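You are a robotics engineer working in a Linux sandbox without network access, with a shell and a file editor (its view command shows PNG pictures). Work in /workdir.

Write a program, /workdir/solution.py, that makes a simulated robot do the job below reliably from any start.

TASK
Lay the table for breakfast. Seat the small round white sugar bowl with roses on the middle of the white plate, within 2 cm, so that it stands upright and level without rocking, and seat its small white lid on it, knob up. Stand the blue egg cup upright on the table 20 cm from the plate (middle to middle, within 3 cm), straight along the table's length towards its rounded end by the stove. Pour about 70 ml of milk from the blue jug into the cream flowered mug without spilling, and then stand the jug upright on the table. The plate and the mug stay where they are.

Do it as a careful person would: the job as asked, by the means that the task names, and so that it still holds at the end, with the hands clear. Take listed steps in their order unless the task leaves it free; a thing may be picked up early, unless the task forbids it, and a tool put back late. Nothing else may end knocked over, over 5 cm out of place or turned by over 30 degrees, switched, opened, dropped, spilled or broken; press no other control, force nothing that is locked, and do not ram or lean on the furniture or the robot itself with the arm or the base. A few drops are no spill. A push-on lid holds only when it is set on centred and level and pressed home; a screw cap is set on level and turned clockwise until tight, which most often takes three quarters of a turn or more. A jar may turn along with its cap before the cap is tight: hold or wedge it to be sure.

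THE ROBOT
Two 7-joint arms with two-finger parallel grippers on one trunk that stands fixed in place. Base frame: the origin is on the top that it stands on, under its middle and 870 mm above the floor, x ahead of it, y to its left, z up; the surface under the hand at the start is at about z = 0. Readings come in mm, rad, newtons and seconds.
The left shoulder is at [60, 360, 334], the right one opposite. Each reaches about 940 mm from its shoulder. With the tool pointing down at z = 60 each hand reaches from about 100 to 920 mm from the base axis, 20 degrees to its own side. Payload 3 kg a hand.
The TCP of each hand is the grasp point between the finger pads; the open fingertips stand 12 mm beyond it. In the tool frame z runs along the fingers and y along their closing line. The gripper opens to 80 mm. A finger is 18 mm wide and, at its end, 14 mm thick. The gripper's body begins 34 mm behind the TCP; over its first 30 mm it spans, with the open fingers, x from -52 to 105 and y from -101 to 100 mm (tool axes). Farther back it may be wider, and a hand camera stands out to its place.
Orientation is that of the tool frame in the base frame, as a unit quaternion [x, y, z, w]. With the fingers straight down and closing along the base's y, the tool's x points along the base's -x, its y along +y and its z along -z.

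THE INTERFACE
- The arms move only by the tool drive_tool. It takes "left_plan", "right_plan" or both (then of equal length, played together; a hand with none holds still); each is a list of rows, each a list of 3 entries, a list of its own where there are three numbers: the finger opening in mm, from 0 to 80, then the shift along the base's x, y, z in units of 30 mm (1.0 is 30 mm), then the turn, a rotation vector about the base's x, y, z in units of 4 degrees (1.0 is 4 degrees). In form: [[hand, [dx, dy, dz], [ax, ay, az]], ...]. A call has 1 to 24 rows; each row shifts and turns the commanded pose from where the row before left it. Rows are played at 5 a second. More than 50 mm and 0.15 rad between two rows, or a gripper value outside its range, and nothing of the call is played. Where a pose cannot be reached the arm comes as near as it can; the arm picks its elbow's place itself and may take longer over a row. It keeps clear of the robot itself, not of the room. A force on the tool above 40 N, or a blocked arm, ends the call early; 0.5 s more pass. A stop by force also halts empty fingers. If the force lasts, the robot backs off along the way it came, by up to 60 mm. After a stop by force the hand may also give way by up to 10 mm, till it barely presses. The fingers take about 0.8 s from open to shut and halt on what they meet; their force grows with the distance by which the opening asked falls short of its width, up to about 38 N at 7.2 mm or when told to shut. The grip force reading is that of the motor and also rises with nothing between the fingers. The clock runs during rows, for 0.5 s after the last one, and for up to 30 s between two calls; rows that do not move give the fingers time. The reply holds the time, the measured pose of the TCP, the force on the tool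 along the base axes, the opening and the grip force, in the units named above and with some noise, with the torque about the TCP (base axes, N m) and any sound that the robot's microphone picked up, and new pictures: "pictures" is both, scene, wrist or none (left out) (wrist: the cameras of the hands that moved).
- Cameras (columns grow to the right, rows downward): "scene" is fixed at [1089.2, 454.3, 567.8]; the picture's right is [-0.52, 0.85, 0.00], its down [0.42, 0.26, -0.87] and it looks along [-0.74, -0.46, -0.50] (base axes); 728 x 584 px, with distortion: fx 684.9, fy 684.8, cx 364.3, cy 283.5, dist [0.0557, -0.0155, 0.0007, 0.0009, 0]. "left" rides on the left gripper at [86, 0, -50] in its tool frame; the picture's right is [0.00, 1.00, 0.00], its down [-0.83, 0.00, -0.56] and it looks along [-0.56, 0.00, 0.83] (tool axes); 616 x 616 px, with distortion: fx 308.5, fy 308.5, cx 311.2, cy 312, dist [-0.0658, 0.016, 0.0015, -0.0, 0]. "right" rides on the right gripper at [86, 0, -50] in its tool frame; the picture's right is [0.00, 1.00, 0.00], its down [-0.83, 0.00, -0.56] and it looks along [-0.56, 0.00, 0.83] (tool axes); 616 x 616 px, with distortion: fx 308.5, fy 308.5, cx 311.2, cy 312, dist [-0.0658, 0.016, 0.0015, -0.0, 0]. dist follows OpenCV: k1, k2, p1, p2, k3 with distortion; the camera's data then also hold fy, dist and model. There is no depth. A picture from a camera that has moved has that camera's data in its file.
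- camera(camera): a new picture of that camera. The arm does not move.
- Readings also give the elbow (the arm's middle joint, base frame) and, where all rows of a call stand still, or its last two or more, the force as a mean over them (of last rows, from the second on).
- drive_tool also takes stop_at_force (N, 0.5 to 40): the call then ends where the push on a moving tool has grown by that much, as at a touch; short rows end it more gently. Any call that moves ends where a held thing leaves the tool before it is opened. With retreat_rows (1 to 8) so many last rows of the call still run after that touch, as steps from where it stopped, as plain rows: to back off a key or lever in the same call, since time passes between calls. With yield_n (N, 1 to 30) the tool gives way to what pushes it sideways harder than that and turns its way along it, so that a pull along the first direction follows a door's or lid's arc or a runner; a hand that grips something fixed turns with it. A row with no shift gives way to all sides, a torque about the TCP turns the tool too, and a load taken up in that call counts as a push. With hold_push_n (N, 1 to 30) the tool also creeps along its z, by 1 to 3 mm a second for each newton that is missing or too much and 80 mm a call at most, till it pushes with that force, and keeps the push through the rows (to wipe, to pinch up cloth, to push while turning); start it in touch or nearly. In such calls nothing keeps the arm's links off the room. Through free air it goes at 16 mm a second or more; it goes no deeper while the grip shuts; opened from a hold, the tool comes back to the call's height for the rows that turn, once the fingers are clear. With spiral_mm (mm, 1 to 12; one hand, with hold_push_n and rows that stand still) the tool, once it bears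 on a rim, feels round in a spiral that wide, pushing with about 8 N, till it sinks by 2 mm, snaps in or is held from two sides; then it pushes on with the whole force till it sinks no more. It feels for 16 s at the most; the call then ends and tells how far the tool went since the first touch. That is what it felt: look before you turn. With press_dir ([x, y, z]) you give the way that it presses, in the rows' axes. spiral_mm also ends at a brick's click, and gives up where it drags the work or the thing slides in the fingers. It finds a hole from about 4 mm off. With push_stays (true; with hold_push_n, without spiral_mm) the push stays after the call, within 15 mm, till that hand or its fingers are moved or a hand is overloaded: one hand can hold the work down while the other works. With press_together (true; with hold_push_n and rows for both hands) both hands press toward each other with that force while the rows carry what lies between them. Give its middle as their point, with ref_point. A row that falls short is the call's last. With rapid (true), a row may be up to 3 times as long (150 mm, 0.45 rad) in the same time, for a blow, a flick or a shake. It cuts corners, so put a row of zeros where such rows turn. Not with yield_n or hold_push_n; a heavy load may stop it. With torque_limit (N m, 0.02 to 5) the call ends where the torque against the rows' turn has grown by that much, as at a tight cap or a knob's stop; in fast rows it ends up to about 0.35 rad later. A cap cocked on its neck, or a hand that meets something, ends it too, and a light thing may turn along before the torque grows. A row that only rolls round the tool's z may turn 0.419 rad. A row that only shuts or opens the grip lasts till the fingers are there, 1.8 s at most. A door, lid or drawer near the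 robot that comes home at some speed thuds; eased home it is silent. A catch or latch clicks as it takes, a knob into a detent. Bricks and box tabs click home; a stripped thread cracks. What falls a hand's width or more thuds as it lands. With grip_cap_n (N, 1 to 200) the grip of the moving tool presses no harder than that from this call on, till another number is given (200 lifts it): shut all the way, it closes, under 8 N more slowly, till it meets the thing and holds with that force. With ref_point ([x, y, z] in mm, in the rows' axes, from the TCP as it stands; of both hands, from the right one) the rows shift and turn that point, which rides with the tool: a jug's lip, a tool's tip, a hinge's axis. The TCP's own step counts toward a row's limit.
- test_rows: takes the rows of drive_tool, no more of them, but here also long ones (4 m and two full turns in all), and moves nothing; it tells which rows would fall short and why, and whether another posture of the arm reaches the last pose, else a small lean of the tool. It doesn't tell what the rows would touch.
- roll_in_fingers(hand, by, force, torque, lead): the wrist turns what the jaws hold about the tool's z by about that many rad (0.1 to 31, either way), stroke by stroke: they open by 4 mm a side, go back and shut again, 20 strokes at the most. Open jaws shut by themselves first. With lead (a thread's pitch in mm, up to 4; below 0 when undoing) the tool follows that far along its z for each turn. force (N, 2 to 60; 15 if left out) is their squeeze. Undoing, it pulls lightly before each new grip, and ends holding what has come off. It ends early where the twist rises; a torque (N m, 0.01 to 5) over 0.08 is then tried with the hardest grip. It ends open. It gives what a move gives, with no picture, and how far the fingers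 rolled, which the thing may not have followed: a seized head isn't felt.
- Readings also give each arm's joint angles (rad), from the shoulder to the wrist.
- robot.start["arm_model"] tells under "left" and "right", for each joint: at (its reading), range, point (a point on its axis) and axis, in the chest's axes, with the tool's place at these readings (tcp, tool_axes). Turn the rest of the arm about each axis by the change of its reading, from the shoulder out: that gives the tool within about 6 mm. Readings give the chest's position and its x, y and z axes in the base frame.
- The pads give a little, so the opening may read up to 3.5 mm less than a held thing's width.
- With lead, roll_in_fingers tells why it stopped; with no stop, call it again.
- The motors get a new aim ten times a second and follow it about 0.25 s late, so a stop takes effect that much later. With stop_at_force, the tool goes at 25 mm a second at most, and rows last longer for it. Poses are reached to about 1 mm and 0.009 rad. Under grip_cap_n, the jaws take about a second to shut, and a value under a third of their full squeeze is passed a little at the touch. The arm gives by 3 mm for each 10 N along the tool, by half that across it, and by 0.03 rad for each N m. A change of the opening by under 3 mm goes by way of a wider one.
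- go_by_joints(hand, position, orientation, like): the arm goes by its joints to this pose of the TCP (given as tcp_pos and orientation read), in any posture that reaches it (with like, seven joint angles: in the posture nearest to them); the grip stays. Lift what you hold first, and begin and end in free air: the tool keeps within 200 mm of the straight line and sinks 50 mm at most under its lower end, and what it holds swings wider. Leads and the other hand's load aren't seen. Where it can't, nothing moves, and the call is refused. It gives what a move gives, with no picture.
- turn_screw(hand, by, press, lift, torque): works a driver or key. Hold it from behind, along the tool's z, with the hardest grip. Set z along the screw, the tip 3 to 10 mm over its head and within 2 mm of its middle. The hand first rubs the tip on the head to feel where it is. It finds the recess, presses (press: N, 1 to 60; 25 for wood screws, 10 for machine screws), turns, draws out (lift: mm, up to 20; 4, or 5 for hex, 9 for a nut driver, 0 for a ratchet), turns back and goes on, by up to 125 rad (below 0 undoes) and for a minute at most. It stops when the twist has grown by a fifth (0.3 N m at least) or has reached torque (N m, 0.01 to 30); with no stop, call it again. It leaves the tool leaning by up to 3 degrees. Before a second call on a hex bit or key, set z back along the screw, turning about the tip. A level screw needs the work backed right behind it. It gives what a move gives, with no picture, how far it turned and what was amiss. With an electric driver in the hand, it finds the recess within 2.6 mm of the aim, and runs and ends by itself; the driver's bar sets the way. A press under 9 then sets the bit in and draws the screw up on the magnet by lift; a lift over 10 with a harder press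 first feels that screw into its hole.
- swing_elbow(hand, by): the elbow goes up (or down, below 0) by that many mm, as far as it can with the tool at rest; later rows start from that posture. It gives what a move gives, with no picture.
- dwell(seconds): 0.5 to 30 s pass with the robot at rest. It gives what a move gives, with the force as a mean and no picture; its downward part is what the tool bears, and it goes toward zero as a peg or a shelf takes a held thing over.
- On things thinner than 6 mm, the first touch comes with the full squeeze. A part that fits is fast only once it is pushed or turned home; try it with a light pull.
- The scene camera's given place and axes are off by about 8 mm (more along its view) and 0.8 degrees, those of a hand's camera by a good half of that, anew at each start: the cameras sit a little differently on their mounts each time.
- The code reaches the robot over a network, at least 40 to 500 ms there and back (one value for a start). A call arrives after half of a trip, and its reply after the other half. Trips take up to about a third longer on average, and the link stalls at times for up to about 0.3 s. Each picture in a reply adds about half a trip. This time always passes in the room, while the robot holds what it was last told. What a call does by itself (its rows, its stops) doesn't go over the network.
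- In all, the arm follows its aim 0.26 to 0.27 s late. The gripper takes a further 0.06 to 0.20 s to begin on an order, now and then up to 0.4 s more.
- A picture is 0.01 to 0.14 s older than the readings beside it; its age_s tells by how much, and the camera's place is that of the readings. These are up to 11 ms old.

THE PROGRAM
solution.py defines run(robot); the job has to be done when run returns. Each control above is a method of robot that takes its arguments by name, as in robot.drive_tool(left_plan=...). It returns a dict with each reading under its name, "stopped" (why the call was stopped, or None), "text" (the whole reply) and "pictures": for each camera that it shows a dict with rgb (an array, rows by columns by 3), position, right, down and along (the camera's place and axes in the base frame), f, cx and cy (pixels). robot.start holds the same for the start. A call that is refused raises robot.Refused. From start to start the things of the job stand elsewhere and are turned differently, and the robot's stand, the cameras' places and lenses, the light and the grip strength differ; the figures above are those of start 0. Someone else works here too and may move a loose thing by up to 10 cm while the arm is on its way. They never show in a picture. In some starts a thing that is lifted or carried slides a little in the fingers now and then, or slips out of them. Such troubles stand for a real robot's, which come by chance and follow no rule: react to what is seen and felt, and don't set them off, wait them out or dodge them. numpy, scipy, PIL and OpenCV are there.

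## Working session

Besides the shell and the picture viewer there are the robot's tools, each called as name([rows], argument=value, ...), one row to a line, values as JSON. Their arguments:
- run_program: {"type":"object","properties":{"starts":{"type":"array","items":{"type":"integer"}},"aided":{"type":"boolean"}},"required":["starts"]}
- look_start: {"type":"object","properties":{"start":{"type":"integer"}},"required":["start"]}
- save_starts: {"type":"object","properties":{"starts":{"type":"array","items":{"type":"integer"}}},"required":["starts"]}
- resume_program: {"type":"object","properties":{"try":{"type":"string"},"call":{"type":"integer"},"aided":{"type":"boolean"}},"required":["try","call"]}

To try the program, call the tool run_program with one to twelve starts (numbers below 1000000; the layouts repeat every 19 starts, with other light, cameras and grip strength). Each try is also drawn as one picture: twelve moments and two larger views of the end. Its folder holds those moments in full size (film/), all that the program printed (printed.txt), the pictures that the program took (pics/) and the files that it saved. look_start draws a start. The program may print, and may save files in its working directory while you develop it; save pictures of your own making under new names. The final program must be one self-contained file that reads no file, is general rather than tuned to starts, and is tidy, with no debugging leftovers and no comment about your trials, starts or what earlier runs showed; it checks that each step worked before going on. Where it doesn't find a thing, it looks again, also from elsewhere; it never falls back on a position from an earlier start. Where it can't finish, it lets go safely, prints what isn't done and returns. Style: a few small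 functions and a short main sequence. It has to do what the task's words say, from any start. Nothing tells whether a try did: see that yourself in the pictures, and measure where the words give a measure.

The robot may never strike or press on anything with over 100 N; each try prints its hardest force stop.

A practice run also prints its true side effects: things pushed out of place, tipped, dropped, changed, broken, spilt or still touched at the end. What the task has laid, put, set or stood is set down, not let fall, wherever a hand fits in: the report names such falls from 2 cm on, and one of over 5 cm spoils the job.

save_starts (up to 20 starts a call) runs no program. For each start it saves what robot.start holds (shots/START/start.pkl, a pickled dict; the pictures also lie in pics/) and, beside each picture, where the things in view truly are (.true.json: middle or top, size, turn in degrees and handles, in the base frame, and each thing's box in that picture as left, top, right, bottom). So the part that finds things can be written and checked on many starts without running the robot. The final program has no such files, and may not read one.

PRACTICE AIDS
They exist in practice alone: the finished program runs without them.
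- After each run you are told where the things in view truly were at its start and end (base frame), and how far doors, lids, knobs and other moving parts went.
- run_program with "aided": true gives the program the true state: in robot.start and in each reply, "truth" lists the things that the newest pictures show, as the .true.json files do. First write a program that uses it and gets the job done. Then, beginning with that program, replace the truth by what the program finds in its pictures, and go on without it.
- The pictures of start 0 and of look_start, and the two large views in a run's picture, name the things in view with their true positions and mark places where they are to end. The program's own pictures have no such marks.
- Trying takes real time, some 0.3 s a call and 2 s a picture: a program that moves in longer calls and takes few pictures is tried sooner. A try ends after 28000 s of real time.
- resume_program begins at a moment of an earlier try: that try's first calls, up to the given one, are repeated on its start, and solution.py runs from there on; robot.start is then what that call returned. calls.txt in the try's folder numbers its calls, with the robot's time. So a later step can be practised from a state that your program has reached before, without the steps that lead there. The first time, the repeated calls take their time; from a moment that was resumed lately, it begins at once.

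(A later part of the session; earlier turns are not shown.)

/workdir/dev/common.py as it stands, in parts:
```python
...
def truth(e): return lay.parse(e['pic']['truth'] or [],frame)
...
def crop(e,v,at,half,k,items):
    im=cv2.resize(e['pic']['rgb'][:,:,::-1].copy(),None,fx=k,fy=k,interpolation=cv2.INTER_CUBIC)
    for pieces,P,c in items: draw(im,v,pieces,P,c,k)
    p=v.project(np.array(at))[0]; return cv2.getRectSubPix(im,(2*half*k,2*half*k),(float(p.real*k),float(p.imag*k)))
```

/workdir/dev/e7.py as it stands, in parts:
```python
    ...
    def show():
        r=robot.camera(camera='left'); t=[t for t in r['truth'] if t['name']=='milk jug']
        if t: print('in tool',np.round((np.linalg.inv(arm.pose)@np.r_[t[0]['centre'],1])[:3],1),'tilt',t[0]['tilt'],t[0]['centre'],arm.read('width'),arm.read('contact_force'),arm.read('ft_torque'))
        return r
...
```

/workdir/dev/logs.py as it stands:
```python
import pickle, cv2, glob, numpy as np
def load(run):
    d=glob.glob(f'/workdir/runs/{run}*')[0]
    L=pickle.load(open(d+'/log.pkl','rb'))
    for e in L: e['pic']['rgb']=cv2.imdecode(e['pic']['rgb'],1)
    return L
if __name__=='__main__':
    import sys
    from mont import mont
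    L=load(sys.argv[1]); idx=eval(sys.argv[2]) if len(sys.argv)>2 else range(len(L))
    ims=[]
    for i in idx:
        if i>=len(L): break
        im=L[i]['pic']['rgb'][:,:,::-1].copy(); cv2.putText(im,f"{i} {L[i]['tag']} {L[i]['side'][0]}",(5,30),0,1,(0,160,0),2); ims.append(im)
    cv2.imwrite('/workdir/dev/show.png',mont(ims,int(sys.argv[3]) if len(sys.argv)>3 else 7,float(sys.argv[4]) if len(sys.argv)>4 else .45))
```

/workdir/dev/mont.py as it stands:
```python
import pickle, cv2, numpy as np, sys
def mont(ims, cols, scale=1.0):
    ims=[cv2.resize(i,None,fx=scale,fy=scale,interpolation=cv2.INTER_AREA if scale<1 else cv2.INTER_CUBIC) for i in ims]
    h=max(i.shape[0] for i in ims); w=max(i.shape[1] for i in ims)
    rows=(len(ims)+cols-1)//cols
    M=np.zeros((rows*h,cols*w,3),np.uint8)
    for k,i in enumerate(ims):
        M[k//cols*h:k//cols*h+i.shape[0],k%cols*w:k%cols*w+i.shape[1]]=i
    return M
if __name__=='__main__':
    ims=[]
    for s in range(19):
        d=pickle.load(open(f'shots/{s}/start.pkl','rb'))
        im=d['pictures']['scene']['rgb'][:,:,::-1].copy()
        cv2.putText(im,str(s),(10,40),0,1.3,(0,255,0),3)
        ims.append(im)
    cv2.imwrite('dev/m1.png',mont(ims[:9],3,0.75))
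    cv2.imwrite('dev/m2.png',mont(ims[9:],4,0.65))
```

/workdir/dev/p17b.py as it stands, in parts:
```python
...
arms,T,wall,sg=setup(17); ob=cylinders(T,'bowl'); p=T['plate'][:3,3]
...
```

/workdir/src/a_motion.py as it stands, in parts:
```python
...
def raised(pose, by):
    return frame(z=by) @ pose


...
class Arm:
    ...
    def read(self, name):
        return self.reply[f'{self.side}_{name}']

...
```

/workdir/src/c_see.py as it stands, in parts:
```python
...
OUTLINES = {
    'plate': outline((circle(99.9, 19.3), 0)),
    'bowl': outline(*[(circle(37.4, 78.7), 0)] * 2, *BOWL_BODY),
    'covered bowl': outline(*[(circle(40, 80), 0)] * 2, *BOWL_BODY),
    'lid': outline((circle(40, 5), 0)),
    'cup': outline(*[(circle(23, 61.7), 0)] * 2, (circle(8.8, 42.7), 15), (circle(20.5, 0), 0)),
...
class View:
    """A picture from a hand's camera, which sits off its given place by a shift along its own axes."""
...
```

```bash
cd /workdir; cat src/d_job.py; cat dev/aid.py
```

```text
Held = namedtuple('Held', 'arm hold origin ways_back')


class Table:
    """The two arms and what they know of the table."""

    def __init__(self, robot):
        self.arms, self.held = [Arm(robot, 'left'), Arm(robot, 'right')], None
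        self.things, self.to_round_end, self.wall = {}, None, None
        self.lid_seated, self.full_weight, self.poured = False, None, 0
        self.misses, self.setbacks, self.random = 0, 0, np.random.default_rng(0)

    def park(self):
        for arm in self.arms:
            arm.park()

    def survey(self):
        """Look the table over with both hands, from other places if the last look missed something."""
        self.park()
        views = [view for arm in self.arms for view in arm.look_around((0, -30, 40, 70)[self.misses % 4])]
        self.misses += 1
        if self.wall is None:
            way, distance = find_square_end(views)
            self.to_round_end, self.wall = -way, np.r_[way, distance + 100]
        self.things = find_things(views)
        missing = [name for name in SIZES if name not in self.things]
        if missing:
            raise Setback(f'not seen standing: {", ".join(missing)}')
        self.misses = 0

    def note(self, name, pose, fits):
        if not fits or apart(pose, self.things[name]) > 15:
            raise Setback(f'the {name} is not where it was')
        self.things[name] = pose

    def look(self, arm, name):
        """Find a thing exactly, from close above the place where it is thought to be."""
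        pose, score = locate([arm.view()], name, self.things[name], (22, 22, 0), TURNS.get(name, 0))
        self.note(name, pose, score > 0.45)

    def look_past(self, view, name, held, grasp):
        """Find a thing exactly while another is held before the camera; tell whether enough of it shows."""
        radius, height = SIZES[held]
        centre = (self.held.arm.pose @ np.linalg.inv(grasp) @ (0, 0, height / 2, 1))[:3]
        pieces = view.unhidden(OUTLINES[name], self.things[name], centre, 0.9 * np.hypot(radius, height / 2))
        if len(pieces[0]) < 0.17 * len(OUTLINES[name][0]):
            return False
        pose, score = view.fit(pieces, self.things[name], (22, 22, 0))
        self.note(name, pose, score > 0.52)
        return True

    def goal(self, name):
        """Where a thing belongs."""
        shift = {'bowl': (0, 0, PLATE_WELL), 'lid': (0, 0, LID_SEAT), 'cup': CUP_DISTANCE * self.to_round_end}[name]
        return frame(*shift) @ self.things[STANDS_BY[name]]

    def is_done(self, step):
        if step == 'milk':
            return self.poured > MILK_ML - 10 and 'jug' in self.things
        if not {step, STANDS_BY[step]} <= self.things.keys() or step == 'lid' and not self.lid_seated:
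            return False
        return apart(self.things[step], self.goal(step)) < 15

    def free_spots(self, name):
        """A few clear places on the table, well apart."""
        spots = grid(range(240, 481, 40), range(-520, 521, 40), [0]).reshape(-1, 3)
        room = np.minimum(gap(spots[:, None], 0, cylinders(self.things, name) + POLE + BASES),
                          self.wall[2] - 150 - spots[:, :2] @ self.wall[:2])
        chosen = []
        for index in np.argsort(-room):
            if room[index] > 100 and all(np.linalg.norm(spots[index] - spot) > 150 for spot in chosen):
                chosen.append(spots[index])
        return chosen

    def approach(self, options):
        """Bring a hand close over the start of the best plan that its arm can follow; vary the choice after setbacks."""
        self.park()
        for plan in sorted(options, key=lambda plan: self.random.normal(-plan.score, 0.05 * self.setbacks)):
            path = plan.route @ plan.grasp
            way_in, hover = plan.arm.swing(over(path[0])), path[0] @ frame(z=-HOVER)
            if plan.arm.can_follow([*way_in, hover, *path]):
                plan.arm.opening = HOLDS[plan.hold].opening
                plan.arm.move(*way_in, step=45, turn=8)
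                plan.arm.move(hover, step=20)
                return plan
        return None

    def reach(self, name, hold, routes, least=-np.inf):
        """Go over a thing for the best of the routes that a function gives; plan anew if it proves to be turned."""
        obstacles = cylinders(self.things, name)
        for _ in range(3):
            options = plans(self.arms, hold, routes(self.things[name], obstacles), obstacles, self.wall)
            plan = self.approach([plan for plan in options if plan.score > least])
            if not plan:
                return None
            self.look(plan.arm, name)
            if abs(turn_between(plan.route[0], self.things[name])) < 15:
                return plan
            self.let_go()
        raise Setback(f'the {name} looks turned each time')

    def pick(self, name, plan):
        """Take the thing that the hand is over, and lift it a little."""
        if not plan:
            raise Setback(f'no arm can take the {name} where it must go')
        arm, origin = plan.arm, self.things[name] @ plan.grasp
        arm.move(origin @ frame(z=-HOVER))
        if arm.touch(origin, force=4) > 3:
            raise Setback(f'the fingers met something over the {name}')
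        arm.fingers(0, grip_cap_n=25)
        if not arm.holds(plan.hold):
            raise Setback(f'the fingers did not close on the {name} as they should')
        self.held = Held(arm, plan.hold, origin, [])
        arm.move(raised(origin, 15), step=8)

    def take_along(self, poses, step=20, turn=5, **options):
        """Move the hand that holds a thing, keeping the way back in mind."""
        arm, hold, _, ways_back = self.held
        start = arm.pose
        try:
            arm.move(*poses, step=step, turn=turn, **options)
        finally:
            passed = np.argmin([apart(pose, arm.pose) for pose in poses])
            ways_back.append([*poses[:passed][::-1], start])
        if not arm.holds(hold):
            raise Setback('the fingers lost their hold')

    def grasp_seen(self, view, name, grasp):
        """The tool's pose on the thing that it holds, as the camera shows it."""
        tool = self.held.arm.pose
        pose, score = locate([view], name, tool @ np.linalg.inv(grasp), (8, 8, 3), 10 * (name in TURNS))
        if score < 0.3:
            raise Setback(f'the {name} does not sit in the fingers as it should')
        return np.linalg.inv(pose) @ tool

    def release(self):
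        arm, hold, _, _ = self.held
        self.held = None
        arm.fingers(HOLDS[hold].opening)
        arm.travel([arm.pose @ frame(z=-HOVER)], 15, 4)

    def let_go(self):
        """Set what is held back where it stood, and draw the hands up."""
        if self.held:
            arm, hold, origin, ways_back = self.held
            while ways_back and arm.holds(hold):
                arm.travel(ways_back.pop(), 20, 5)
            if arm.holds(hold):
                arm.travel([raised(origin, 15), raised(origin, -12)], 20, 4, stop_at_force=2.5)
            self.release()
        for arm in self.arms:
            if arm.pose[2, 3] < CLEAR_HEIGHT - 5:
                arm.fingers(arm.opening or 80)
                arm.travel([arm.pose @ frame(z=-HOVER), over(arm.pose)], 30, 6)

    def put(self, name, routes, onto=None):
        """Move a thing by one of the routes; if it goes onto another thing, centre it on that by sight."""
        plan = self.reach(name, name, routes)
        self.pick(name, plan)
        arm, grasp, end = plan.arm, plan.grasp, plan.route[-1].copy()
        self.take_along(plan.route[1:-1] @ grasp)
        if onto:
            aside = frame(*frame(yaw=heading(arm.pose))[:2, 0] * -60) @ arm.pose
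            if arm.can_follow([aside]):
                self.take_along([aside])
            view = arm.view()
            grasp = self.grasp_seen(view, name, grasp)
            self.look_past(view, onto, name, grasp)
            end[:2, 3] = self.things[onto][:2, 3]
            self.take_along([frame(*end[:2, 3], plan.route[-2][2, 3], heading(end)) @ grasp])
        self.take_along([raised(end, 14) @ grasp], stop_at_force=4)
        self.held.ways_back.append([arm.pose])
        if not 1 < arm.touch(raised(end, 7) @ grasp, raised(end, -12) @ grasp, force=2.5) < 21:
            raise Setback(f'the {name} did not come to rest at its height')
        self.release()
        self.things[name] = end
        self.look(arm, name)
        self.let_go()

    def lay(self, name):
        """Put the bowl, the lid or the egg cup where it belongs."""
        if name == 'bowl' and apart(self.things['lid'], self.goal('lid')) < 20:
            self.put('lid', lambda start, obstacles: [route for spot in self.free_spots('lid')[:3]
                                                      for route in put_routes(start, spot, obstacles, [0])])
        self.put(name, lambda start, obstacles: put_routes(start, self.goal(name)[:3, 3], obstacles),
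                 STANDS_BY[name] if name != 'cup' else None)
        if name == 'lid':
            self.lid_seated = apart(self.things['lid'], self.goal('lid')) < 3.5
        if not self.is_done(name):
            raise Setback(f'the {name} is off its place')

    def stand_jug_handily(self):
        """Stand the jug in a place and turned in a way from which an arm can pour."""
        mug, obstacles, stands = self.things['mug'][:3, 3], cylinders(self.things, 'jug'), []
        for spot in self.free_spots('jug')[:6]:
            routes = [route for yaw in range(0, 360, 15) for route in pour_routes(frame(*spot, yaw), mug, obstacles, [0])]
            stands += plans(self.arms, 'jug wall', routes, obstacles, self.wall, 1)
        self.put('jug', lambda start, obstacles: [
            (route, cost - stand.score) for stand in stands
            for route, cost in put_routes(start, stand.route[0][:3, 3], obstacles, [turn_between(start, stand.route[0])])])

    def take_jug_to_mug(self):
        """Bring the jug, tilted short of pouring, to the mug; return the grasp on it and its heading."""
        def routes(start, obstacles):
            return pour_routes(start, self.things['mug'][:3, 3], obstacles)
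        plan = self.reach('jug', 'jug wall', routes, -0.1)
        if not plan:
            self.stand_jug_handily()
            plan = self.reach('jug', 'jug wall', routes)
        self.pick('jug', plan)
        arm, planned_mug, seen = plan.arm, self.things['mug'], False
        grasp = self.grasp_seen(arm.view(), 'jug', plan.grasp)
        self.full_weight = self.full_weight or arm.weigh(30)
        self.take_along(plan.route[1:8] @ grasp)
        for pose in plan.route[8:11]:
            self.take_along([frame(*(self.things['mug'] - planned_mug)[:3, 3]) @ pose @ grasp], 12, 3, stop_at_force=5)
            seen |= self.look_past(arm.view(), 'mug', 'jug', grasp)
        if not seen:
            raise Setback('the mug is not seen past the jug')
        return grasp, heading(plan.route[7])

    def pour(self):
        """Tilt the jug step by step till it has lost the milk's weight, then stand it back."""
        grasp, yaw = self.take_jug_to_mug()
        tilt = 52
        while tilt < 95:
            self.poured = (self.full_weight - self.held.arm.weigh(3 if self.poured < 30 else 20)) / NEWTONS_PER_ML
            if self.poured > MILK_ML - 3:
                break
            tilt += np.clip(0.7 * (MILK_ML - self.poured) / ML_PER_DEGREE, 0.8, 4)
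            self.take_along([pouring_pose(self.things['mug'][:3, 3], yaw, tilt) @ grasp], 8, 1.5, stop_at_force=5)
        self.let_go()


def run(robot):
    table = Table(robot)
    for _ in range(10):
        try:
            table.survey()
            if all(map(table.is_done, STEPS)):
                print('The table is laid.')
                return
            for step in STEPS:
                if not table.is_done(step):
                    table.pour() if step == 'milk' else table.lay(step)
        except (Setback, robot.Refused) as why:
            print(f'Setback: {why}.')
            table.setbacks += 1
            table.let_go()
    print('Not done or not checked:', ', '.join(step for step in STEPS if not table.is_done(step)) or 'the last look')


# ---- development aids: log pictures, print errors against the truth (never used for control) ----
import pickle, time, traceback, sys
NAMES={'rose sugar bowl': 'bowl', 'sugar bowl lid': 'lid', 'egg cup': 'cup', 'milk jug': 'jug', 'flowered mug': 'mug', 'side plate': 'plate', 'work table': 'table'}
LOG=[]; LAST={}
def parse(lst):
    T={}
    for t in lst or []:
        k=NAMES.get(t['name'])
        if k is None: continue
        c=t.get('centre',t.get('top')); z=t['foot_top_z'][0] if 'foot_top_z' in t else 0
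        P=frame(c[0],c[1],z,t['yaw'])
        if k=='jug': P=P@frame(-19,0,0,180)
        if k=='mug': P=P@frame(-19.5)
        T[k]=P; LAST['tilt',k]=t.get('tilt')
    return T
def _picture(self):
    r=self.robot.camera(camera=self.side); pic=r['pictures'][self.side]; pic['truth']=r.get('truth'); LAST.update(parse(pic['truth'])); LAST['t']=self.reply['time']
    e=dict(pic); e['rgb']=cv2.imencode('.png',pic['rgb'])[1]; f=sys._getframe(1).f_code.co_name
    LOG.append(dict(tag='' if f=='look_around' else '?',side=self.side,pic=e,pose=self.pose,width=self.read('width'),time=self.reply['time']))
    return pic
Arm.picture=_picture
def err(k,P):
    if k not in LAST: return ''
    m=180 if k=='bowl' else 360
    return f"err {np.round((P-LAST[k])[:3,3],1)}"+(f" yaw {(turn_between(LAST[k],P)+m/2)%m-m/2:.0f}" if k in TURNS else '')+(f" TILT {LAST['tilt',k]}" if (LAST['tilt',k] or 0)>2 else '')
_locate=locate
def locate(views,kind,guess,reach,turn):
    P,s=_locate(views,kind,guess,reach,turn); f=sys._getframe(1).f_code.co_name
    if f!='sightings':
        LOG[-1].setdefault('fits',[]).append((kind,guess,P,s)); LOG[-1]['tag']=kind; LOG[-1]['shift']=(views[0].position-LOG[-1]['pic']['position'])@views[0].axes.T
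        print(f"   #{len(LOG)-1} {f} {kind} score {s:.2f} moved {np.round((P-guess)[:3,3],1)} {turn_between(guess,P):.0f} {err(kind,P)}")
    return P,s
_past=Table.look_past
def look_past(self,view,name,held,grasp):
    LOG[-1]['tag']=name+' past'; LAST['fit']=None
    try: return _past(self,view,name,held,grasp)
    finally:
        f=LAST['fit']; print(f"   #{len(LOG)-1} past {name} "+(f"share {f[0]/len(OUTLINES[name][0]):.2f} score {f[3]:.2f} moved {np.round((f[2]-f[1])[:2,3],1)} {err(name,f[2])}" if f else 'HIDDEN'))
Table.look_past=look_past
_fit=View.fit
def fit(self,pieces,pose,reach):
    P,s=_fit(self,pieces,pose,reach); LAST['fit']=(len(pieces[0]),pose,P,s); return P,s
View.fit=fit
_find=find_things
def find_things(views):
    T=_find(views); print(f"survey #{len(LOG)-6} t {LAST['t']:.0f}",' | '.join(f"{k} {err(k,P) or np.round(P[:3,3])}" for k,P in T.items())); return T
_view=Arm.view
def view(self):
    v=_view(self); LOG[-1]['shift']=self.camera_shift; return v
Arm.view=view
_approach=Table.approach
def approach(self,options):
    p=_approach(self,options)
    print('plan',len(options),'->',p and (f"#{[o is p for o in options].index(True)} {p.hold} {p.arm.side} score {p.score:.2f} lean {np.degrees(np.arcsin(p.grasp[2,0])):.0f} spin {heading(p.grasp):.0f} heights {p.route[1:8,2,3].astype(int)} to {np.round(p.route[7,:3,3])} t {p.arm.reply['time']:.0f}"))
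    return p
Table.approach=approach
_travel=Arm.travel
def travel(self,poses,step,turn,**kw):
    why=_travel(self,poses,step,turn,**kw)
    if why and 'as was asked' not in why: print('   STOP',why,'at',np.round(self.pose[:3,3]),'aim',np.round(poses[-1][:3,3]),'t',self.reply['time'],'F',self.read('contact_force'),'w',self.read('width'),'q',self.read('joint angles'),[l for l in self.reply['text'].split('\n') if not l.startswith(('left_','right_','chest','time','truth'))][:4])
    elif why and kw['stop_at_force']<3: print('   contact',round(self.pose[2,3]-poses[-1][2,3]-12,1))
    return why
Arm.travel=travel
_move=Arm.move
def move(self,*p,**kw):
    if sys._getframe(1).f_code.co_name=='jump': print('   (jump by rows)')
    return _move(self,*p,**kw)
Arm.move=move
_fingers=Arm.fingers
def fingers(self,opening,**kw):
    _fingers(self,opening,**kw)
    if opening==0: print('   grip',self.read('width'),self.read('grasp_force'),self.read('contact_force'),self.reply['stopped'])
Arm.fingers=fingers
_weigh=Arm.weigh
def weigh(self,seconds):
    w=_weigh(self,seconds); LAST.setdefault('w',w); print(f"   weigh {seconds}s {w:.2f} -> {(LAST['w']-w)/NEWTONS_PER_ML:.0f} ml side {self.read('mean force')[:2]}"); return w
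Arm.weigh=weigh
_run=run
def run(robot):
    try: _run(robot)
    except Exception: print(traceback.format_exc())
    pickle.dump(LOG,open('log.pkl','wb'))
```

```bash
cd /workdir; cat dev/see_test.py; time python dev/see_test.py 028_start33 028_start29 2>&1 | cut -c1-260 | tail -40
```

```text
import sys,glob,pickle,json,time; sys.path.insert(0,'dev')
exec(open('src/a_motion.py').read()+open('src/b_plan.py').read()+open('src/c_see.py').read())
from logs import load
from lay import parse
np.set_printoptions(precision=1,suppress=True,linewidth=200)
def surveys(L):
    out=[];i=0
    while i<len(L)-5:
        if all(e['tag']=='' for e in L[i:i+6]): out.append(L[i:i+6]); i+=6
        else: i+=1
    return out
def truth(E):
    T={}
    for e in E: T.update(parse(e['pic']['truth'],frame))
    return T
def cal(L): return {s:camera_shift([(e['pic'],e['pose']) for e in L[:6] if e['side']==s]) for s in ('left','right')}
if __name__=='__main__':
  _s=sightings; ALL=[]
  def sightings(*a):
      r=list(_s(*a)); ALL.extend(r); return r
  for run in sys.argv[1:]:
    L=load(run); S=cal(L); SV=surveys(L); print(run,S['left'],S['right'])
    for E in [SV[0],SV[-1]][:len(SV)]:
        T=truth(E); tab=T.pop('table'); V=[View(e['pic'],S[e['side']]) for e in E]; t=time.time(); ALL.clear(); F=find_things(V); out=[]
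        for k in T:
            if k not in F: out.append(f'{k} MISSING'); continue
            d=np.linalg.norm((F[k]-T[k])[:3,3]); m=180 if k=='bowl' else 360; dy=(heading(F[k])-heading(T[k])+m/2)%m-m/2
            s=max([s for s,kk,P in ALL if P is F[k]]+[0]); f=max([s for s,kk,P in ALL if kk.split()[-1]==k and np.hypot(*(P-T[k])[:2,3])>30]+[0])
            out.append(f"{k} {s:.2f}/{f:.2f} d{d:.0f}"+(' WRONG' if d>10 else '')+(f' y{dy:.0f}' if k in TURNS else ''))
        end=find_square_end(V); sg=-np.sign(tab[0,0])
        print('  ',' | '.join(sorted(out)),'| end',end and (round(np.degrees(np.arctan2(end[0][1]*sg,end[0][0]))),round(end[1]-sg*tab[1,3])),round(time.time()-t),'s',flush=True)
028_start33 [ 1.4 -1.5  2.5] [ 3.4  2.5 -2.9]
   bowl 0.81/0.61 d3 y1 | cup 0.87/0.00 d1 | jug 0.65/0.00 d5 y-2 | lid 0.88/0.00 d3 | mug 0.87/0.68 d3 y-0 | plate 0.94/0.00 d3 | end (91, 629) 20 s
   bowl 0.62/0.00 d2 y0 | cup 0.80/0.00 d2 | jug 0.87/0.00 d1 y-0 | lid 0.00/0.88 d2 | mug 0.81/0.00 d3 y-0 | plate 0.93/0.00 d4 | end (91, 629) 17 s
028_start29 [6.3 4.6 0. ] [ 3.4  1.8 -7.6]
   bowl 0.79/0.48 d1 y1 | cup 0.81/0.63 d1 | jug 0.87/0.00 d2 y-1 | lid 0.91/0.00 d2 | mug 0.74/0.00 d1 y0 | plate 0.95/0.00 d1 | end (90, 641) 17 s
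   bowl 0.64/0.50 d1 y-1 | cup 0.85/0.68 d2 | jug 0.86/0.00 d3 y-0 | lid 0.00/0.67 d1 | mug 0.72/0.00 d1 y2 | plate 0.93/0.00 d1 | end (90, 641) 16 s
real	1m34.570s
user	1m32.710s
sys	0m2.677s
```

run_program(starts=[33,29,21], aided=true)

```text
start 33: the program ran to its end; ended at 398 s after 151 calls; force stops 0; side effects: none; picture: runs/030_start33/film.png
truly, at the start (base frame, mm): rose sugar bowl middle [339.0, -373.0, 39.0], turned -150.0 degrees; side plate top [177.0, -27.0, 6.0], turned 180.0 degrees; sugar bowl lid middle [286.0, -237.0, 21.0], turned 154.0 degrees; egg cup middle [391.0, -74.0, 31.0], turned 111.0 degrees; work table top [200.0, -40.0, 0.0], turned 180.0 degrees; milk jug middle [17.0, 215.0, 50.0], turned -133.0 degrees; flowered mug middle [393.0, 184.0, 32.0], turned -48.0 degrees
truly, at the end (base frame, mm): rose sugar bowl middle [179.0, -29.0, 45.0], turned -150.0 degrees; sugar bowl lid middle [178.0, -29.0, 102.0], turned -180.0 degrees; egg cup middle [181.0, -229.0, 31.0], turned 110.0 degrees; work table top [200.0, -40.0, 0.0], turned 180.0 degrees; milk jug middle [474.0, -60.0, 50.0], turned -91.0 degrees; flowered mug middle [393.0, 184.0, 32.0], turned -48.0 degrees
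.2] None
   #7 grasp_seen bowl score 0.61 moved [0.5 0.7 0.2] 3 err [ 0.1  0.6 -0. ] yaw -0
   #7 past plate share 0.40 score 0.89 moved [2.4 0.9] err [ 1.1 -1.6  0. ]
   contact 0.8
   #8 look bowl score 0.63 moved [ 0.2 -0.7  0. ] -0 err [-0.7 -1.3  0. ] yaw 0
plan 636 -> #0 lid left score 0.87 lean -0 spin 180 heights [ 30  50 114 114 114 114 114] to [178. -29. 114.] t 106
   #9 look lid score 0.90 moved [2.4 2.  0. ] 0 err [ 0.1 -0.4  0. ]
   grip 3.6 20.9 [-0.7, -0.2, 2.5] None
   #10 grasp_seen lid score 0.64 moved [ 0.3  0.4 -0.1] 0 err [0.5 0.1 0.7]
   #10 past bowl share 1.00 score 0.73 moved [0. 0.] err [-0.7 -1.3  0. ] yaw 0
   contact -0.7
   #11 look lid score 0.85 moved [-0.8 -0.8  0. ] 0 err [-0.5 -1.1  0. ]
plan 557 -> #0 cup left score 0.86 lean -15 spin 30 heights [30 50 50 50 50 50 50] to [ 182. -229.   50.] t 153
   #12 look cup score 0.80 moved [ 1.8 -1.2  0. ] 0 err [ 1.4 -0.5  0. ]
   grip 47.8 20.4 [-0.2, 0.6, 0.5] None
   contact -0.8
   #13 look cup score 0.79 moved [ 1.6 -0.2  0. ] 0 err [2.2 0.2 0. ]
plan 0 -> None
plan 18 -> #0 jug right score 0.70 lean -25 spin -150 heights [ 30  50  50 114  50  50  30] to [480. -40.  30.] t 204
   #14 look jug score 0.83 moved [-2.2  3.7  0. ] 0 err [-0.3  0.1  0. ] yaw -1
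   grip 60.7 20.0 [-0.5, 0.7, 0.9] None
   contact 0.4
   #15 look jug score 0.85 moved [-2.4 -0.7  0. ] 0 err [-0.1 -0.7  0. ] yaw -1
plan 24 -> #0 jug wall left score 0.76 lean 20 spin 51 heights [30 30 90 94 94 94 94] to [381. 149.  94.] t 243
   #16 look jug score 0.77 moved [1.3 0.8 0. ] 0 err [1.2 0.1 0. ] yaw -1
   grip 6.0 29.9 [1.1, 0.8, 0.9] None
   #17 grasp_seen jug score 0.65 moved [ 0.  -0.8 -1.7] 1 err [ 1.5 -0.1  2.5] yaw 1
   weigh 30s 3.57 -> 0 ml side [-0.02, -0.04]
   #18 past mug share 0.64 score 0.85 moved [-2.4  2.1] err [-1.1 -0.4  0. ] yaw -0
   #19 past mug share 0.49 score 0.69 moved [-0.9 -2.1] err [-1.9 -2.5  0. ] yaw -0
   #20 past mug share 0.52 score 0.55 moved [ 1.8 -2.9] err [-0.1 -5.4  0. ] yaw -0
   weigh 3s 3.55 -> 2 ml side [0.09, 0.09]
   weigh 3s 3.53 -> 4 ml side [-0.02, 0.12]
   weigh 3s 3.57 -> 0 ml side [0.09, -0.04]
   weigh 3s 3.24 -> 33 ml side [0.13, 0.03]
   weigh 20s 3.03 -> 53 ml side [-0.01, -0.01]
   weigh 20s 2.82 -> 74 ml side [0.01, -0.05]
   contact 2.5
survey #21 t 396 plate err [-1.3 -2.5  0. ] | jug err [-0.4 -1.4  0. ] yaw 0 | cup err [-1.4 -1.9  0. ] | mug err [ 1.1 -2.   0. ] yaw -0 | bowl err [-1.5 -1.9  0. ] yaw 0 | lid err [-0.5 -1.9  0. ]
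The table is laid.

start 29: the program ran to its end; ended at 431 s after 163 calls; force stops 0; side effects: none; picture: runs/030_start29/film.png
truly, at the start (base frame, mm): rose sugar bowl middle [93.0, -196.0, 39.0], turned -142.0 degrees; side plate top [291.0, 54.0, 6.0], turned -180.0 degrees; sugar bowl lid middle [386.0, -328.0, 21.0], turned -105.0 degrees; egg cup middle [542.0, -71.0, 31.0], turned -52.0 degrees; work table top [250.0, 110.0, 0.0], turned -180.0 degrees; milk jug middle [439.0, 403.0, 50.0], turned 100.0 degrees; flowered mug middle [553.0, 142.0, 32.0], turned -36.0 degrees
truly, at the end (base frame, mm): rose sugar bowl middle [294.0, 61.0, 45.0], turned -143.0 degrees; sugar bowl lid middle [295.0, 61.0, 102.0], turned -170.0 degrees; egg cup middle [289.0, -145.0, 31.0], turned -52.0 degrees; work table top [250.0, 110.0, 0.0], turned -180.0 degrees; milk jug middle [431.0, 396.0, 50.0], turned 92.0 degrees; flowered mug middle [553.0, 142.0, 32.0], turned -36.0 degrees
92, 0.702, 0.607, 1.925, -0.616, 0.698, 1.48] ["left joints allow a turn about the tool's z of: [5.411, -1.571]", 'stopped in row 11 (left hand): the held thing left the tool; the commanded pose is now the measured one']
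Setback: the left arm stopped: stopped in row 11 (left hand): the held thing left the tool; the commanded pose is now the measured one.
survey #10 t 151 plate err [-0.4  0.5  0. ] | jug err [-2.7  0.6  0. ] yaw -2 | cup err [-0.7  1.2  0. ] | bowl err [-0.4 -0.2 -0. ] yaw -2 | mug err [-1.3  0.5  0. ] yaw 0 | lid err [-1.6  0.7  0. ]
plan 768 -> #15 lid left score 0.85 lean -0 spin -0 heights [ 30  30  50 114 114 114 114] to [294.  61. 114.] t 190
   #16 look lid score 0.92 moved [ 1.6 -1.6  0. ] 0 err [-0.  -0.9  0. ]
   grip 15.5 23.2 [-0.9, -0.7, 0.3] None
   #17 grasp_seen lid score 0.62 moved [-0.6 -0.9  0.3] 0 err [ 0.  -0.9  0.5]
   #17 past bowl share 1.00 score 0.74 moved [ 0.2 -0.2] err [-0.2 -0.4 -0. ] yaw -2
   contact -0.4
   #18 look lid score 0.87 moved [ 1.  -0.6  0. ] 0 err [-0.2 -1.   0. ]
plan 936 -> #38 cup left score 0.89 lean -0 spin 150 heights [30 30 30 30 30 30 30] to [ 291. -145.   30.] t 241
   #19 look cup score 0.81 moved [ 1.5 -1.5  0. ] 0 err [ 0.7 -0.3  0. ]
   grip 47.7 23.2 [-0.2, 0.4, 0.0] None
   contact -0.3
   #20 look cup score 0.81 moved [-0.4  0.   0. ] 0 err [ 1.2 -0.5  0. ]
plan 12 -> #1 jug wall left score 0.77 lean 20 spin -51 heights [30 30 30 94 94 94 94] to [517. 197.  94.] t 276
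   #21 look jug score 0.72 moved [ 1.  -1.6  0. ] 0 err [-1.7 -1.   0. ] yaw -2
   grip 6.4 22.8 [0.7, 0.2, 0.6] None
   #22 grasp_seen jug score 0.69 moved [-0.4  0.6 -0.8] -4 err [-0.1  0.5  1.2] yaw -1
   weigh 30s 3.59 -> 0 ml side [0.0, -0.03]
   #23 past mug share 0.66 score 0.80 moved [ 1.9 -0.7] err [ 0.6 -0.2  0. ] yaw 0
   #24 past mug share 0.42 score 0.87 moved [-0.2  1. ] err [0.4 0.8 0. ] yaw 0
   #25 past mug share 0.37 score 0.80 moved [0.1 0.8] err [0.6 1.7 0. ] yaw 0
   weigh 3s 3.50 -> 9 ml side [0.04, -0.1]
   weigh 3s 3.50 -> 9 ml side [0.03, 0.16]
   weigh 3s 3.67 -> -8 ml side [0.07, -0.03]
   weigh 3s 3.40 -> 19 ml side [0.05, -0.04]
   weigh 3s 3.29 -> 30 ml side [0.07, 0.06]
   weigh 3s 3.11 -> 48 ml side [0.18, -0.04]
   weigh 20s 2.85 -> 73 ml side [0.03, -0.06]
   contact 4.1
survey #26 t 428 plate err [-0.6  0.4  0. ] | jug err [-2.   1.2  0. ] yaw -1 | cup err [-1.5  0.   0. ] | mug err [-0.3  1.4  0. ] yaw 3 | bowl err [0.2 0.5 0. ] yaw -2 | lid err [-0.8  0.5  0. ]
The table is laid.

start 21: the program ran to its end; ended at 371 s after 136 calls; force stops 0; side effects: none; picture: runs/030_start21/film.png
truly, at the start (base frame, mm): rose sugar bowl middle [214.0, -600.0, 39.0], turned -136.0 degrees; side plate top [275.0, -380.0, 6.0], turned -180.0 degrees; sugar bowl lid middle [412.0, -590.0, 21.0], turned 22.0 degrees; egg cup middle [525.0, -354.0, 31.0], turned -78.0 degrees; work table top [250.0, -190.0, 0.0], turned -180.0 degrees; milk jug middle [74.0, -139.0, 50.0], turned -11.0 degrees; flowered mug middle [458.0, -88.0, 32.0], turned -35.0 degrees
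truly, at the end (base frame, mm): rose sugar bowl middle [274.0, -380.0, 45.0], turned -16.0 degrees; side plate top [275.0, -380.0, 6.0], turned 180.0 degrees; sugar bowl lid middle [274.0, -380.0, 102.0], turned 0.0 degrees; egg cup middle [275.0, -579.0, 31.0], turned -77.0 degrees; work table top [250.0, -190.0, 0.0], turned -180.0 degrees; milk jug middle [73.0, -142.0, 50.0], turned -7.0 degrees; flowered mug middle [458.0, -88.0, 32.0], turned -35.0 degrees
0. ] yaw -2 | bowl err [ 1.3 -0.4  0. ] yaw 8 | lid err [ 0.7 -1.4  0. ]
plan 126 -> #0 bowl right score 0.20 lean 33 spin -0 heights [30 50 50 50 50 50 50] to [ 276. -380.   50.] t 58
   #6 look bowl score 0.84 moved [-0.9  0.9  0. ] -8 err [0.3 0.5 0. ] yaw -0
   grip 74.5 23.1 [0.1, 1.0, -0.5] None
   #7 grasp_seen bowl score 0.69 moved [ 1.6 -0.5 -0.2] 8 err [ 0.4 -0.2  0.7] yaw 7
   #7 past plate share 0.62 score 0.94 moved [-0.5  0. ] err [ 0.3 -0.1  0. ]
   contact 0.9
   #8 look bowl score 0.81 moved [-1.2 -0.2  0. ] -8 err [ 0.2 -0.3  0. ] yaw -1
plan 206 -> #0 lid right score 0.27 lean -33 spin -0 heights [ 30  50 114 114 114 114 114] to [ 274. -380.  114.] t 104
   #9 look lid score 0.69 moved [-0.9  1.9  0. ] 0 err [-0.2  0.5  0. ]
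   grip 3.3 23.3 [0.3, 0.2, 4.6] None
   #10 grasp_seen lid score 0.69 moved [-2.6  0.5 -1.4] 0 err [0.1 0.9 0.6]
   #10 past bowl share 0.65 score 0.61 moved [0.6 0.8] err [0.7 0.5 0. ] yaw -1
   contact -0.0
   #11 look lid score 0.71 moved [-0.4 -0.2  0. ] 0 err [0.3 0.3 0. ]
plan 414 -> #0 cup right score 0.86 lean -15 spin -60 heights [30 50 50 50 50 50 50] to [ 275. -580.   50.] t 151
   #12 look cup score 0.86 moved [0.  0.2 0. ] 0 err [0.5 0.4 0. ]
   grip 47.1 23.1 [0.4, -0.5, 0.5] None
   contact -0.8
   #13 look cup score 0.85 moved [0.6 0.2 0. ] 0 err [ 0.9 -0.9  0. ]
plan 6 -> #0 jug wall left score 0.57 lean 20 spin 51 heights [30 30 30 30 94 94 94] to [ 469. -116.   94.] t 189
   #14 look jug score 0.75 moved [ 1. -0.  0.] 0 err [-0.5 -1.6  0. ] yaw -0
   grip 6.4 23.0 [0.9, 0.2, 0.4] None
   #15 grasp_seen jug score 0.69 moved [ 1.  -0.4 -0.4] 4 err [ 1.4 -0.   1. ] yaw 0
   weigh 30s 3.63 -> 0 ml side [0.0, -0.01]
   #16 past mug share 0.61 score 0.86 moved [-2.1 -0.5] err [-1.2 -0.4  0. ] yaw -2
   #17 past mug share 0.51 score 0.70 moved [ 2.  -2.4] err [ 0.8 -2.8  0. ] yaw -2
   #18 past mug share 0.47 score 0.57 moved [ 0.7 -0.4] err [ 1.5 -3.2  0. ] yaw -2
   weigh 3s 3.64 -> -1 ml side [0.04, 0.11]
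   weigh 3s 3.68 -> -5 ml side [0.04, -0.13]
   weigh 3s 3.39 -> 24 ml side [0.02, 0.02]
   weigh 3s 3.28 -> 35 ml side [-0.08, 0.09]
   weigh 20s 3.03 -> 59 ml side [-0.01, 0.02]
   weigh 20s 2.98 -> 64 ml side [-0.01, -0.02]
   weigh 20s 2.95 -> 67 ml side [0.0, -0.03]
   contact 1.2
survey #19 t 368 plate err [ 1.  -0.1  0. ] | jug err [-1.8 -2.4  0. ] yaw 0 | cup err [ 1.4 -1.2  0. ] | mug err [ 1.3 -0.   0. ] yaw -2 | bowl err [ 0.9 -0.1  0. ] yaw 2 | lid err [ 0.9 -0.1  0. ]
The table is laid.
```

View /workdir/runs/030_start33/film.png

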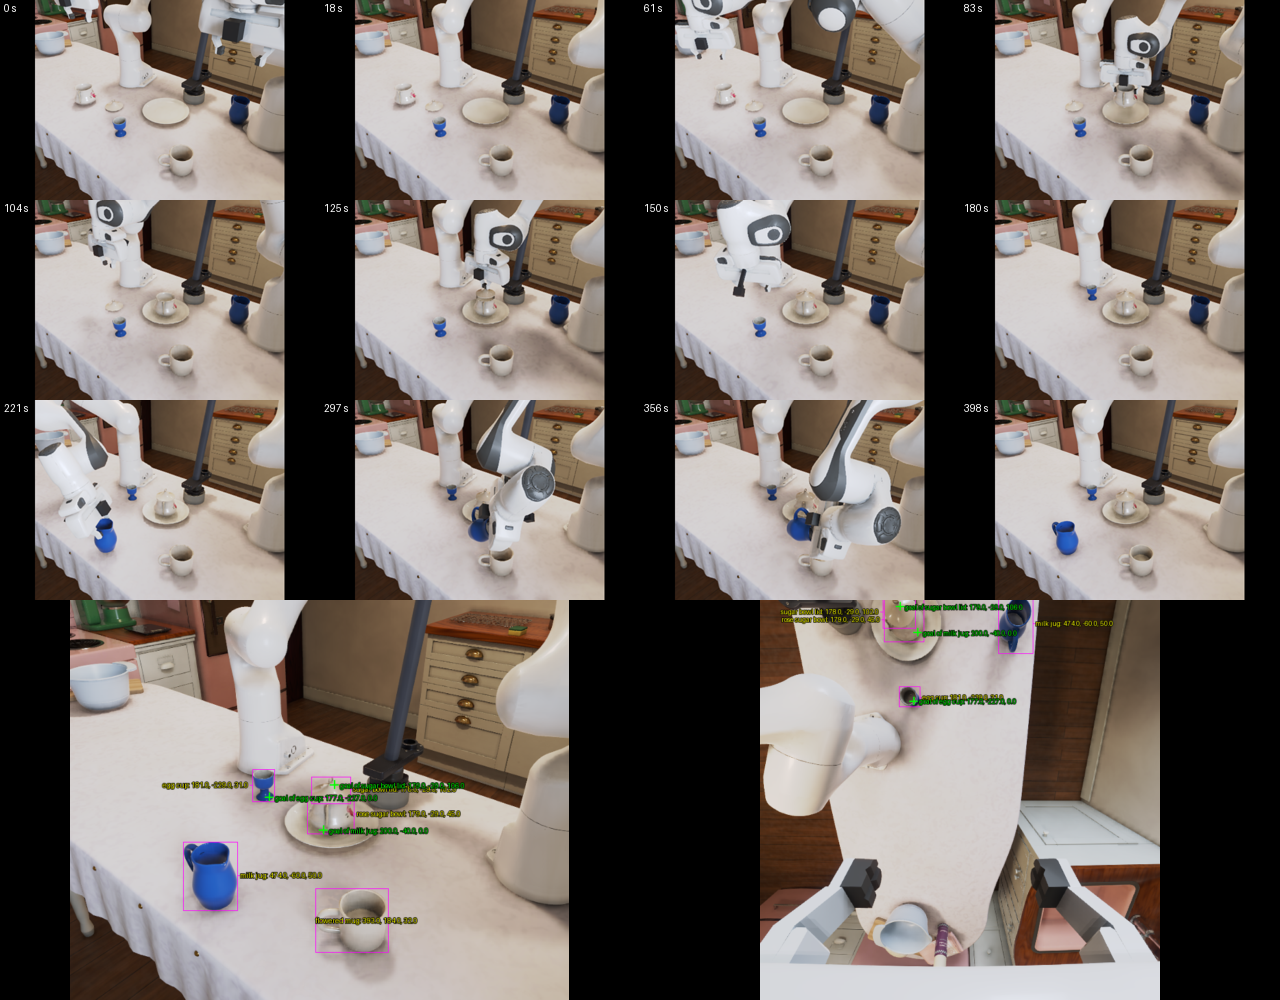

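```bash
cd /workdir; cut -c1-330 runs/030_start29/printed.txt | head -24; ls runs/030_start29 runs/030_start29/film
```

```text
survey #0 t 24 plate err [-0.7  0.5  0. ] | jug err [-1.6  1.1  0. ] yaw -1 | cup err [-0.9  1.2  0. ] | bowl err [-1.4  0.7  0. ] yaw -0 | mug err [-0.9  0.3  0. ] yaw 0 | lid err [-1.7  0.1  0. ]
plan 174 -> #0 bowl left score 0.73 lean -25 spin -0 heights [30 30 50 50 50 50 50] to [290.  54.  50.] t 63
   #6 look bowl score 0.79 moved [ 1.8 -2.   0. ] 2 err [ 0.4 -1.3  0. ] yaw 2
   grip 74.9 23.0 [-0.3, -0.2, 0.1] None
   #7 grasp_seen bowl score 0.53 moved [-3.5 -8.6  3.5] 0 err [-4.7 -9.1 10. ] yaw 1 TILT 6
   #7 past plate share 0.26 score 0.72 moved [-0.6 -2.6] err [-1.3 -2.2  0. ]
   contact 4.7
   #8 look bowl score 0.77 moved [3.6 8.  0. ] -4 err [-0.7 -1.2  0. ] yaw -4
plan 672 -> #0 lid left score 0.90 lean -0 spin 180 heights [ 30  30  30  50 114 114 114] to [293.  60. 114.] t 114
   #9 look lid score 0.93 moved [2.2 0.  0. ] 0 err [0.5 0.1 0. ]
   grip 15.6 22.9 [0.0, -1.1, 0.5] None
   STOP stopped in row 11 (left hand): the held thing left the tool; the commanded pose is now the measured one at [ 351. -185.   76.] aim [293.  60. 156.] t 125.2 F [0.2, 0.4, 0.7] w 0.2 q [0.492, 0.702, 0.607, 1.925, -0.616, 0.698, 1.48] ["left joints allow a turn about the tool's z of: [5.411, -1.571]", 'stopped in row 11 (le
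Setback: the left arm stopped: stopped in row 11 (left hand): the held thing left the tool; the commanded pose is now the measured one.
survey #10 t 151 plate err [-0.4  0.5  0. ] | jug err [-2.7  0.6  0. ] yaw -2 | cup err [-0.7  1.2  0. ] | bowl err [-0.4 -0.2 -0. ] yaw -2 | mug err [-1.3  0.5  0. ] yaw 0 | lid err [-1.6  0.7  0. ]
plan 768 -> #15 lid left score 0.85 lean -0 spin -0 heights [ 30  30  50 114 114 114 114] to [294.  61. 114.] t 190
   #16 look lid score 0.92 moved [ 1.6 -1.6  0. ] 0 err [-0.  -0.9  0. ]
   grip 15.5 23.2 [-0.9, -0.7, 0.3] None
   #17 grasp_seen lid score 0.62 moved [-0.6 -0.9  0.3] 0 err [ 0.  -0.9  0.5]
   #17 past bowl share 1.00 score 0.74 moved [ 0.2 -0.2] err [-0.2 -0.4 -0. ] yaw -2
   contact -0.4
   #18 look lid score 0.87 moved [ 1.  -0.6  0. ] 0 err [-0.2 -1.   0. ]
plan 936 -> #38 cup left score 0.89 lean -0 spin 150 heights [30 30 30 30 30 30 30] to [ 291. -145.   30.] t 241
   #19 look cup score 0.81 moved [ 1.5 -1.5  0. ] 0 err [ 0.7 -0.3  0. ]
   grip 47.7 23.2 [-0.2, 0.4, 0.0] None
runs/030_start29:
calls.txt
film
film.png
log.pkl
pics
printed.txt
solution.py

runs/030_start29/film:
00_0s.png
01_19s.png
02_59s.png
03_79s.png
04_105s.png
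05_127s.png
06_155s.png
07_203s.png
08_246s.png
09_316s.png
10_382s.png
11_431s.png
```

```bash
cd /workdir; grep -h "past mug" runs/028_start*/printed.txt | cut -c1-120; cat dev/common.py; cat dev/logs.py
```

```text
import sys; sys.path.insert(0,'/workdir/dev')
exec(''.join(open(f'/workdir/src/{n}.py').read() for n in ('a_motion','b_plan','c_see')))
import logs, lay, pickle, glob
from mont import mont
def truth(e): return lay.parse(e['pic']['truth'] or [],frame)
def draw(im,v,pieces,P,c,k=2):
    (a,s),(b,_)=(v.project(placed(x,P[None])) for x in pieces[:2])
    q=(a+b)/2+1j*(b-a)/abs(b-a)*pieces[2]*s
    for p in q[0]: cv2.circle(im,(int((p.real+.5)*k),int((p.imag+.5)*k)),1,c,-1)
def crop(e,v,at,half,k,items):
    im=cv2.resize(e['pic']['rgb'][:,:,::-1].copy(),None,fx=k,fy=k,interpolation=cv2.INTER_CUBIC)
    for pieces,P,c in items: draw(im,v,pieces,P,c,k)
    p=v.project(np.array(at))[0]; return cv2.getRectSubPix(im,(2*half*k,2*half*k),(float(p.real*k),float(p.imag*k)))
import pickle, cv2, glob, numpy as np
def load(run):
    d=glob.glob(f'/workdir/runs/{run}*')[0]
    L=pickle.load(open(d+'/log.pkl','rb'))
    for e in L: e['pic']['rgb']=cv2.imdecode(e['pic']['rgb'],1)
    return L
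if __name__=='__main__':
    import sys
    from mont import mont
    L=load(sys.argv[1]); idx=eval(sys.argv[2]) if len(sys.argv)>2 else range(len(L))
    ims=[]
    for i in idx:
        if i>=len(L): break
        im=L[i]['pic']['rgb'][:,:,::-1].copy(); cv2.putText(im,f"{i} {L[i]['tag']} {L[i]['side'][0]}",(5,30),0,1,(0,160,0),2); ims.append(im)
    cv2.imwrite('/workdir/dev/show.png',mont(ims,int(sys.argv[3]) if len(sys.argv)>3 else 7,float(sys.argv[4]) if len(sys.argv)>4 else .45))
```

```bash
cd /workdir; cat > dev/t5.py <<'E'
exec(open('/workdir/dev/common.py').read())
ims=[]
for run in ('030_start33','030_start21','030_start29'):
    L=logs.load(run)
    for e in L:
        if e['tag']=='mug past':
            v=View(e['pic'],e['shift']); T=truth(e)
            ims.append(crop(e,v,raised(T['mug'],50)[:3,3],110,2,[(OUTLINES['mug'],T['mug'],(0,200,0))]))
cv2.imwrite('dev/show.png',mont(ims,3,0.9))
E
python dev/t5.py
```

```text
(no output)
```

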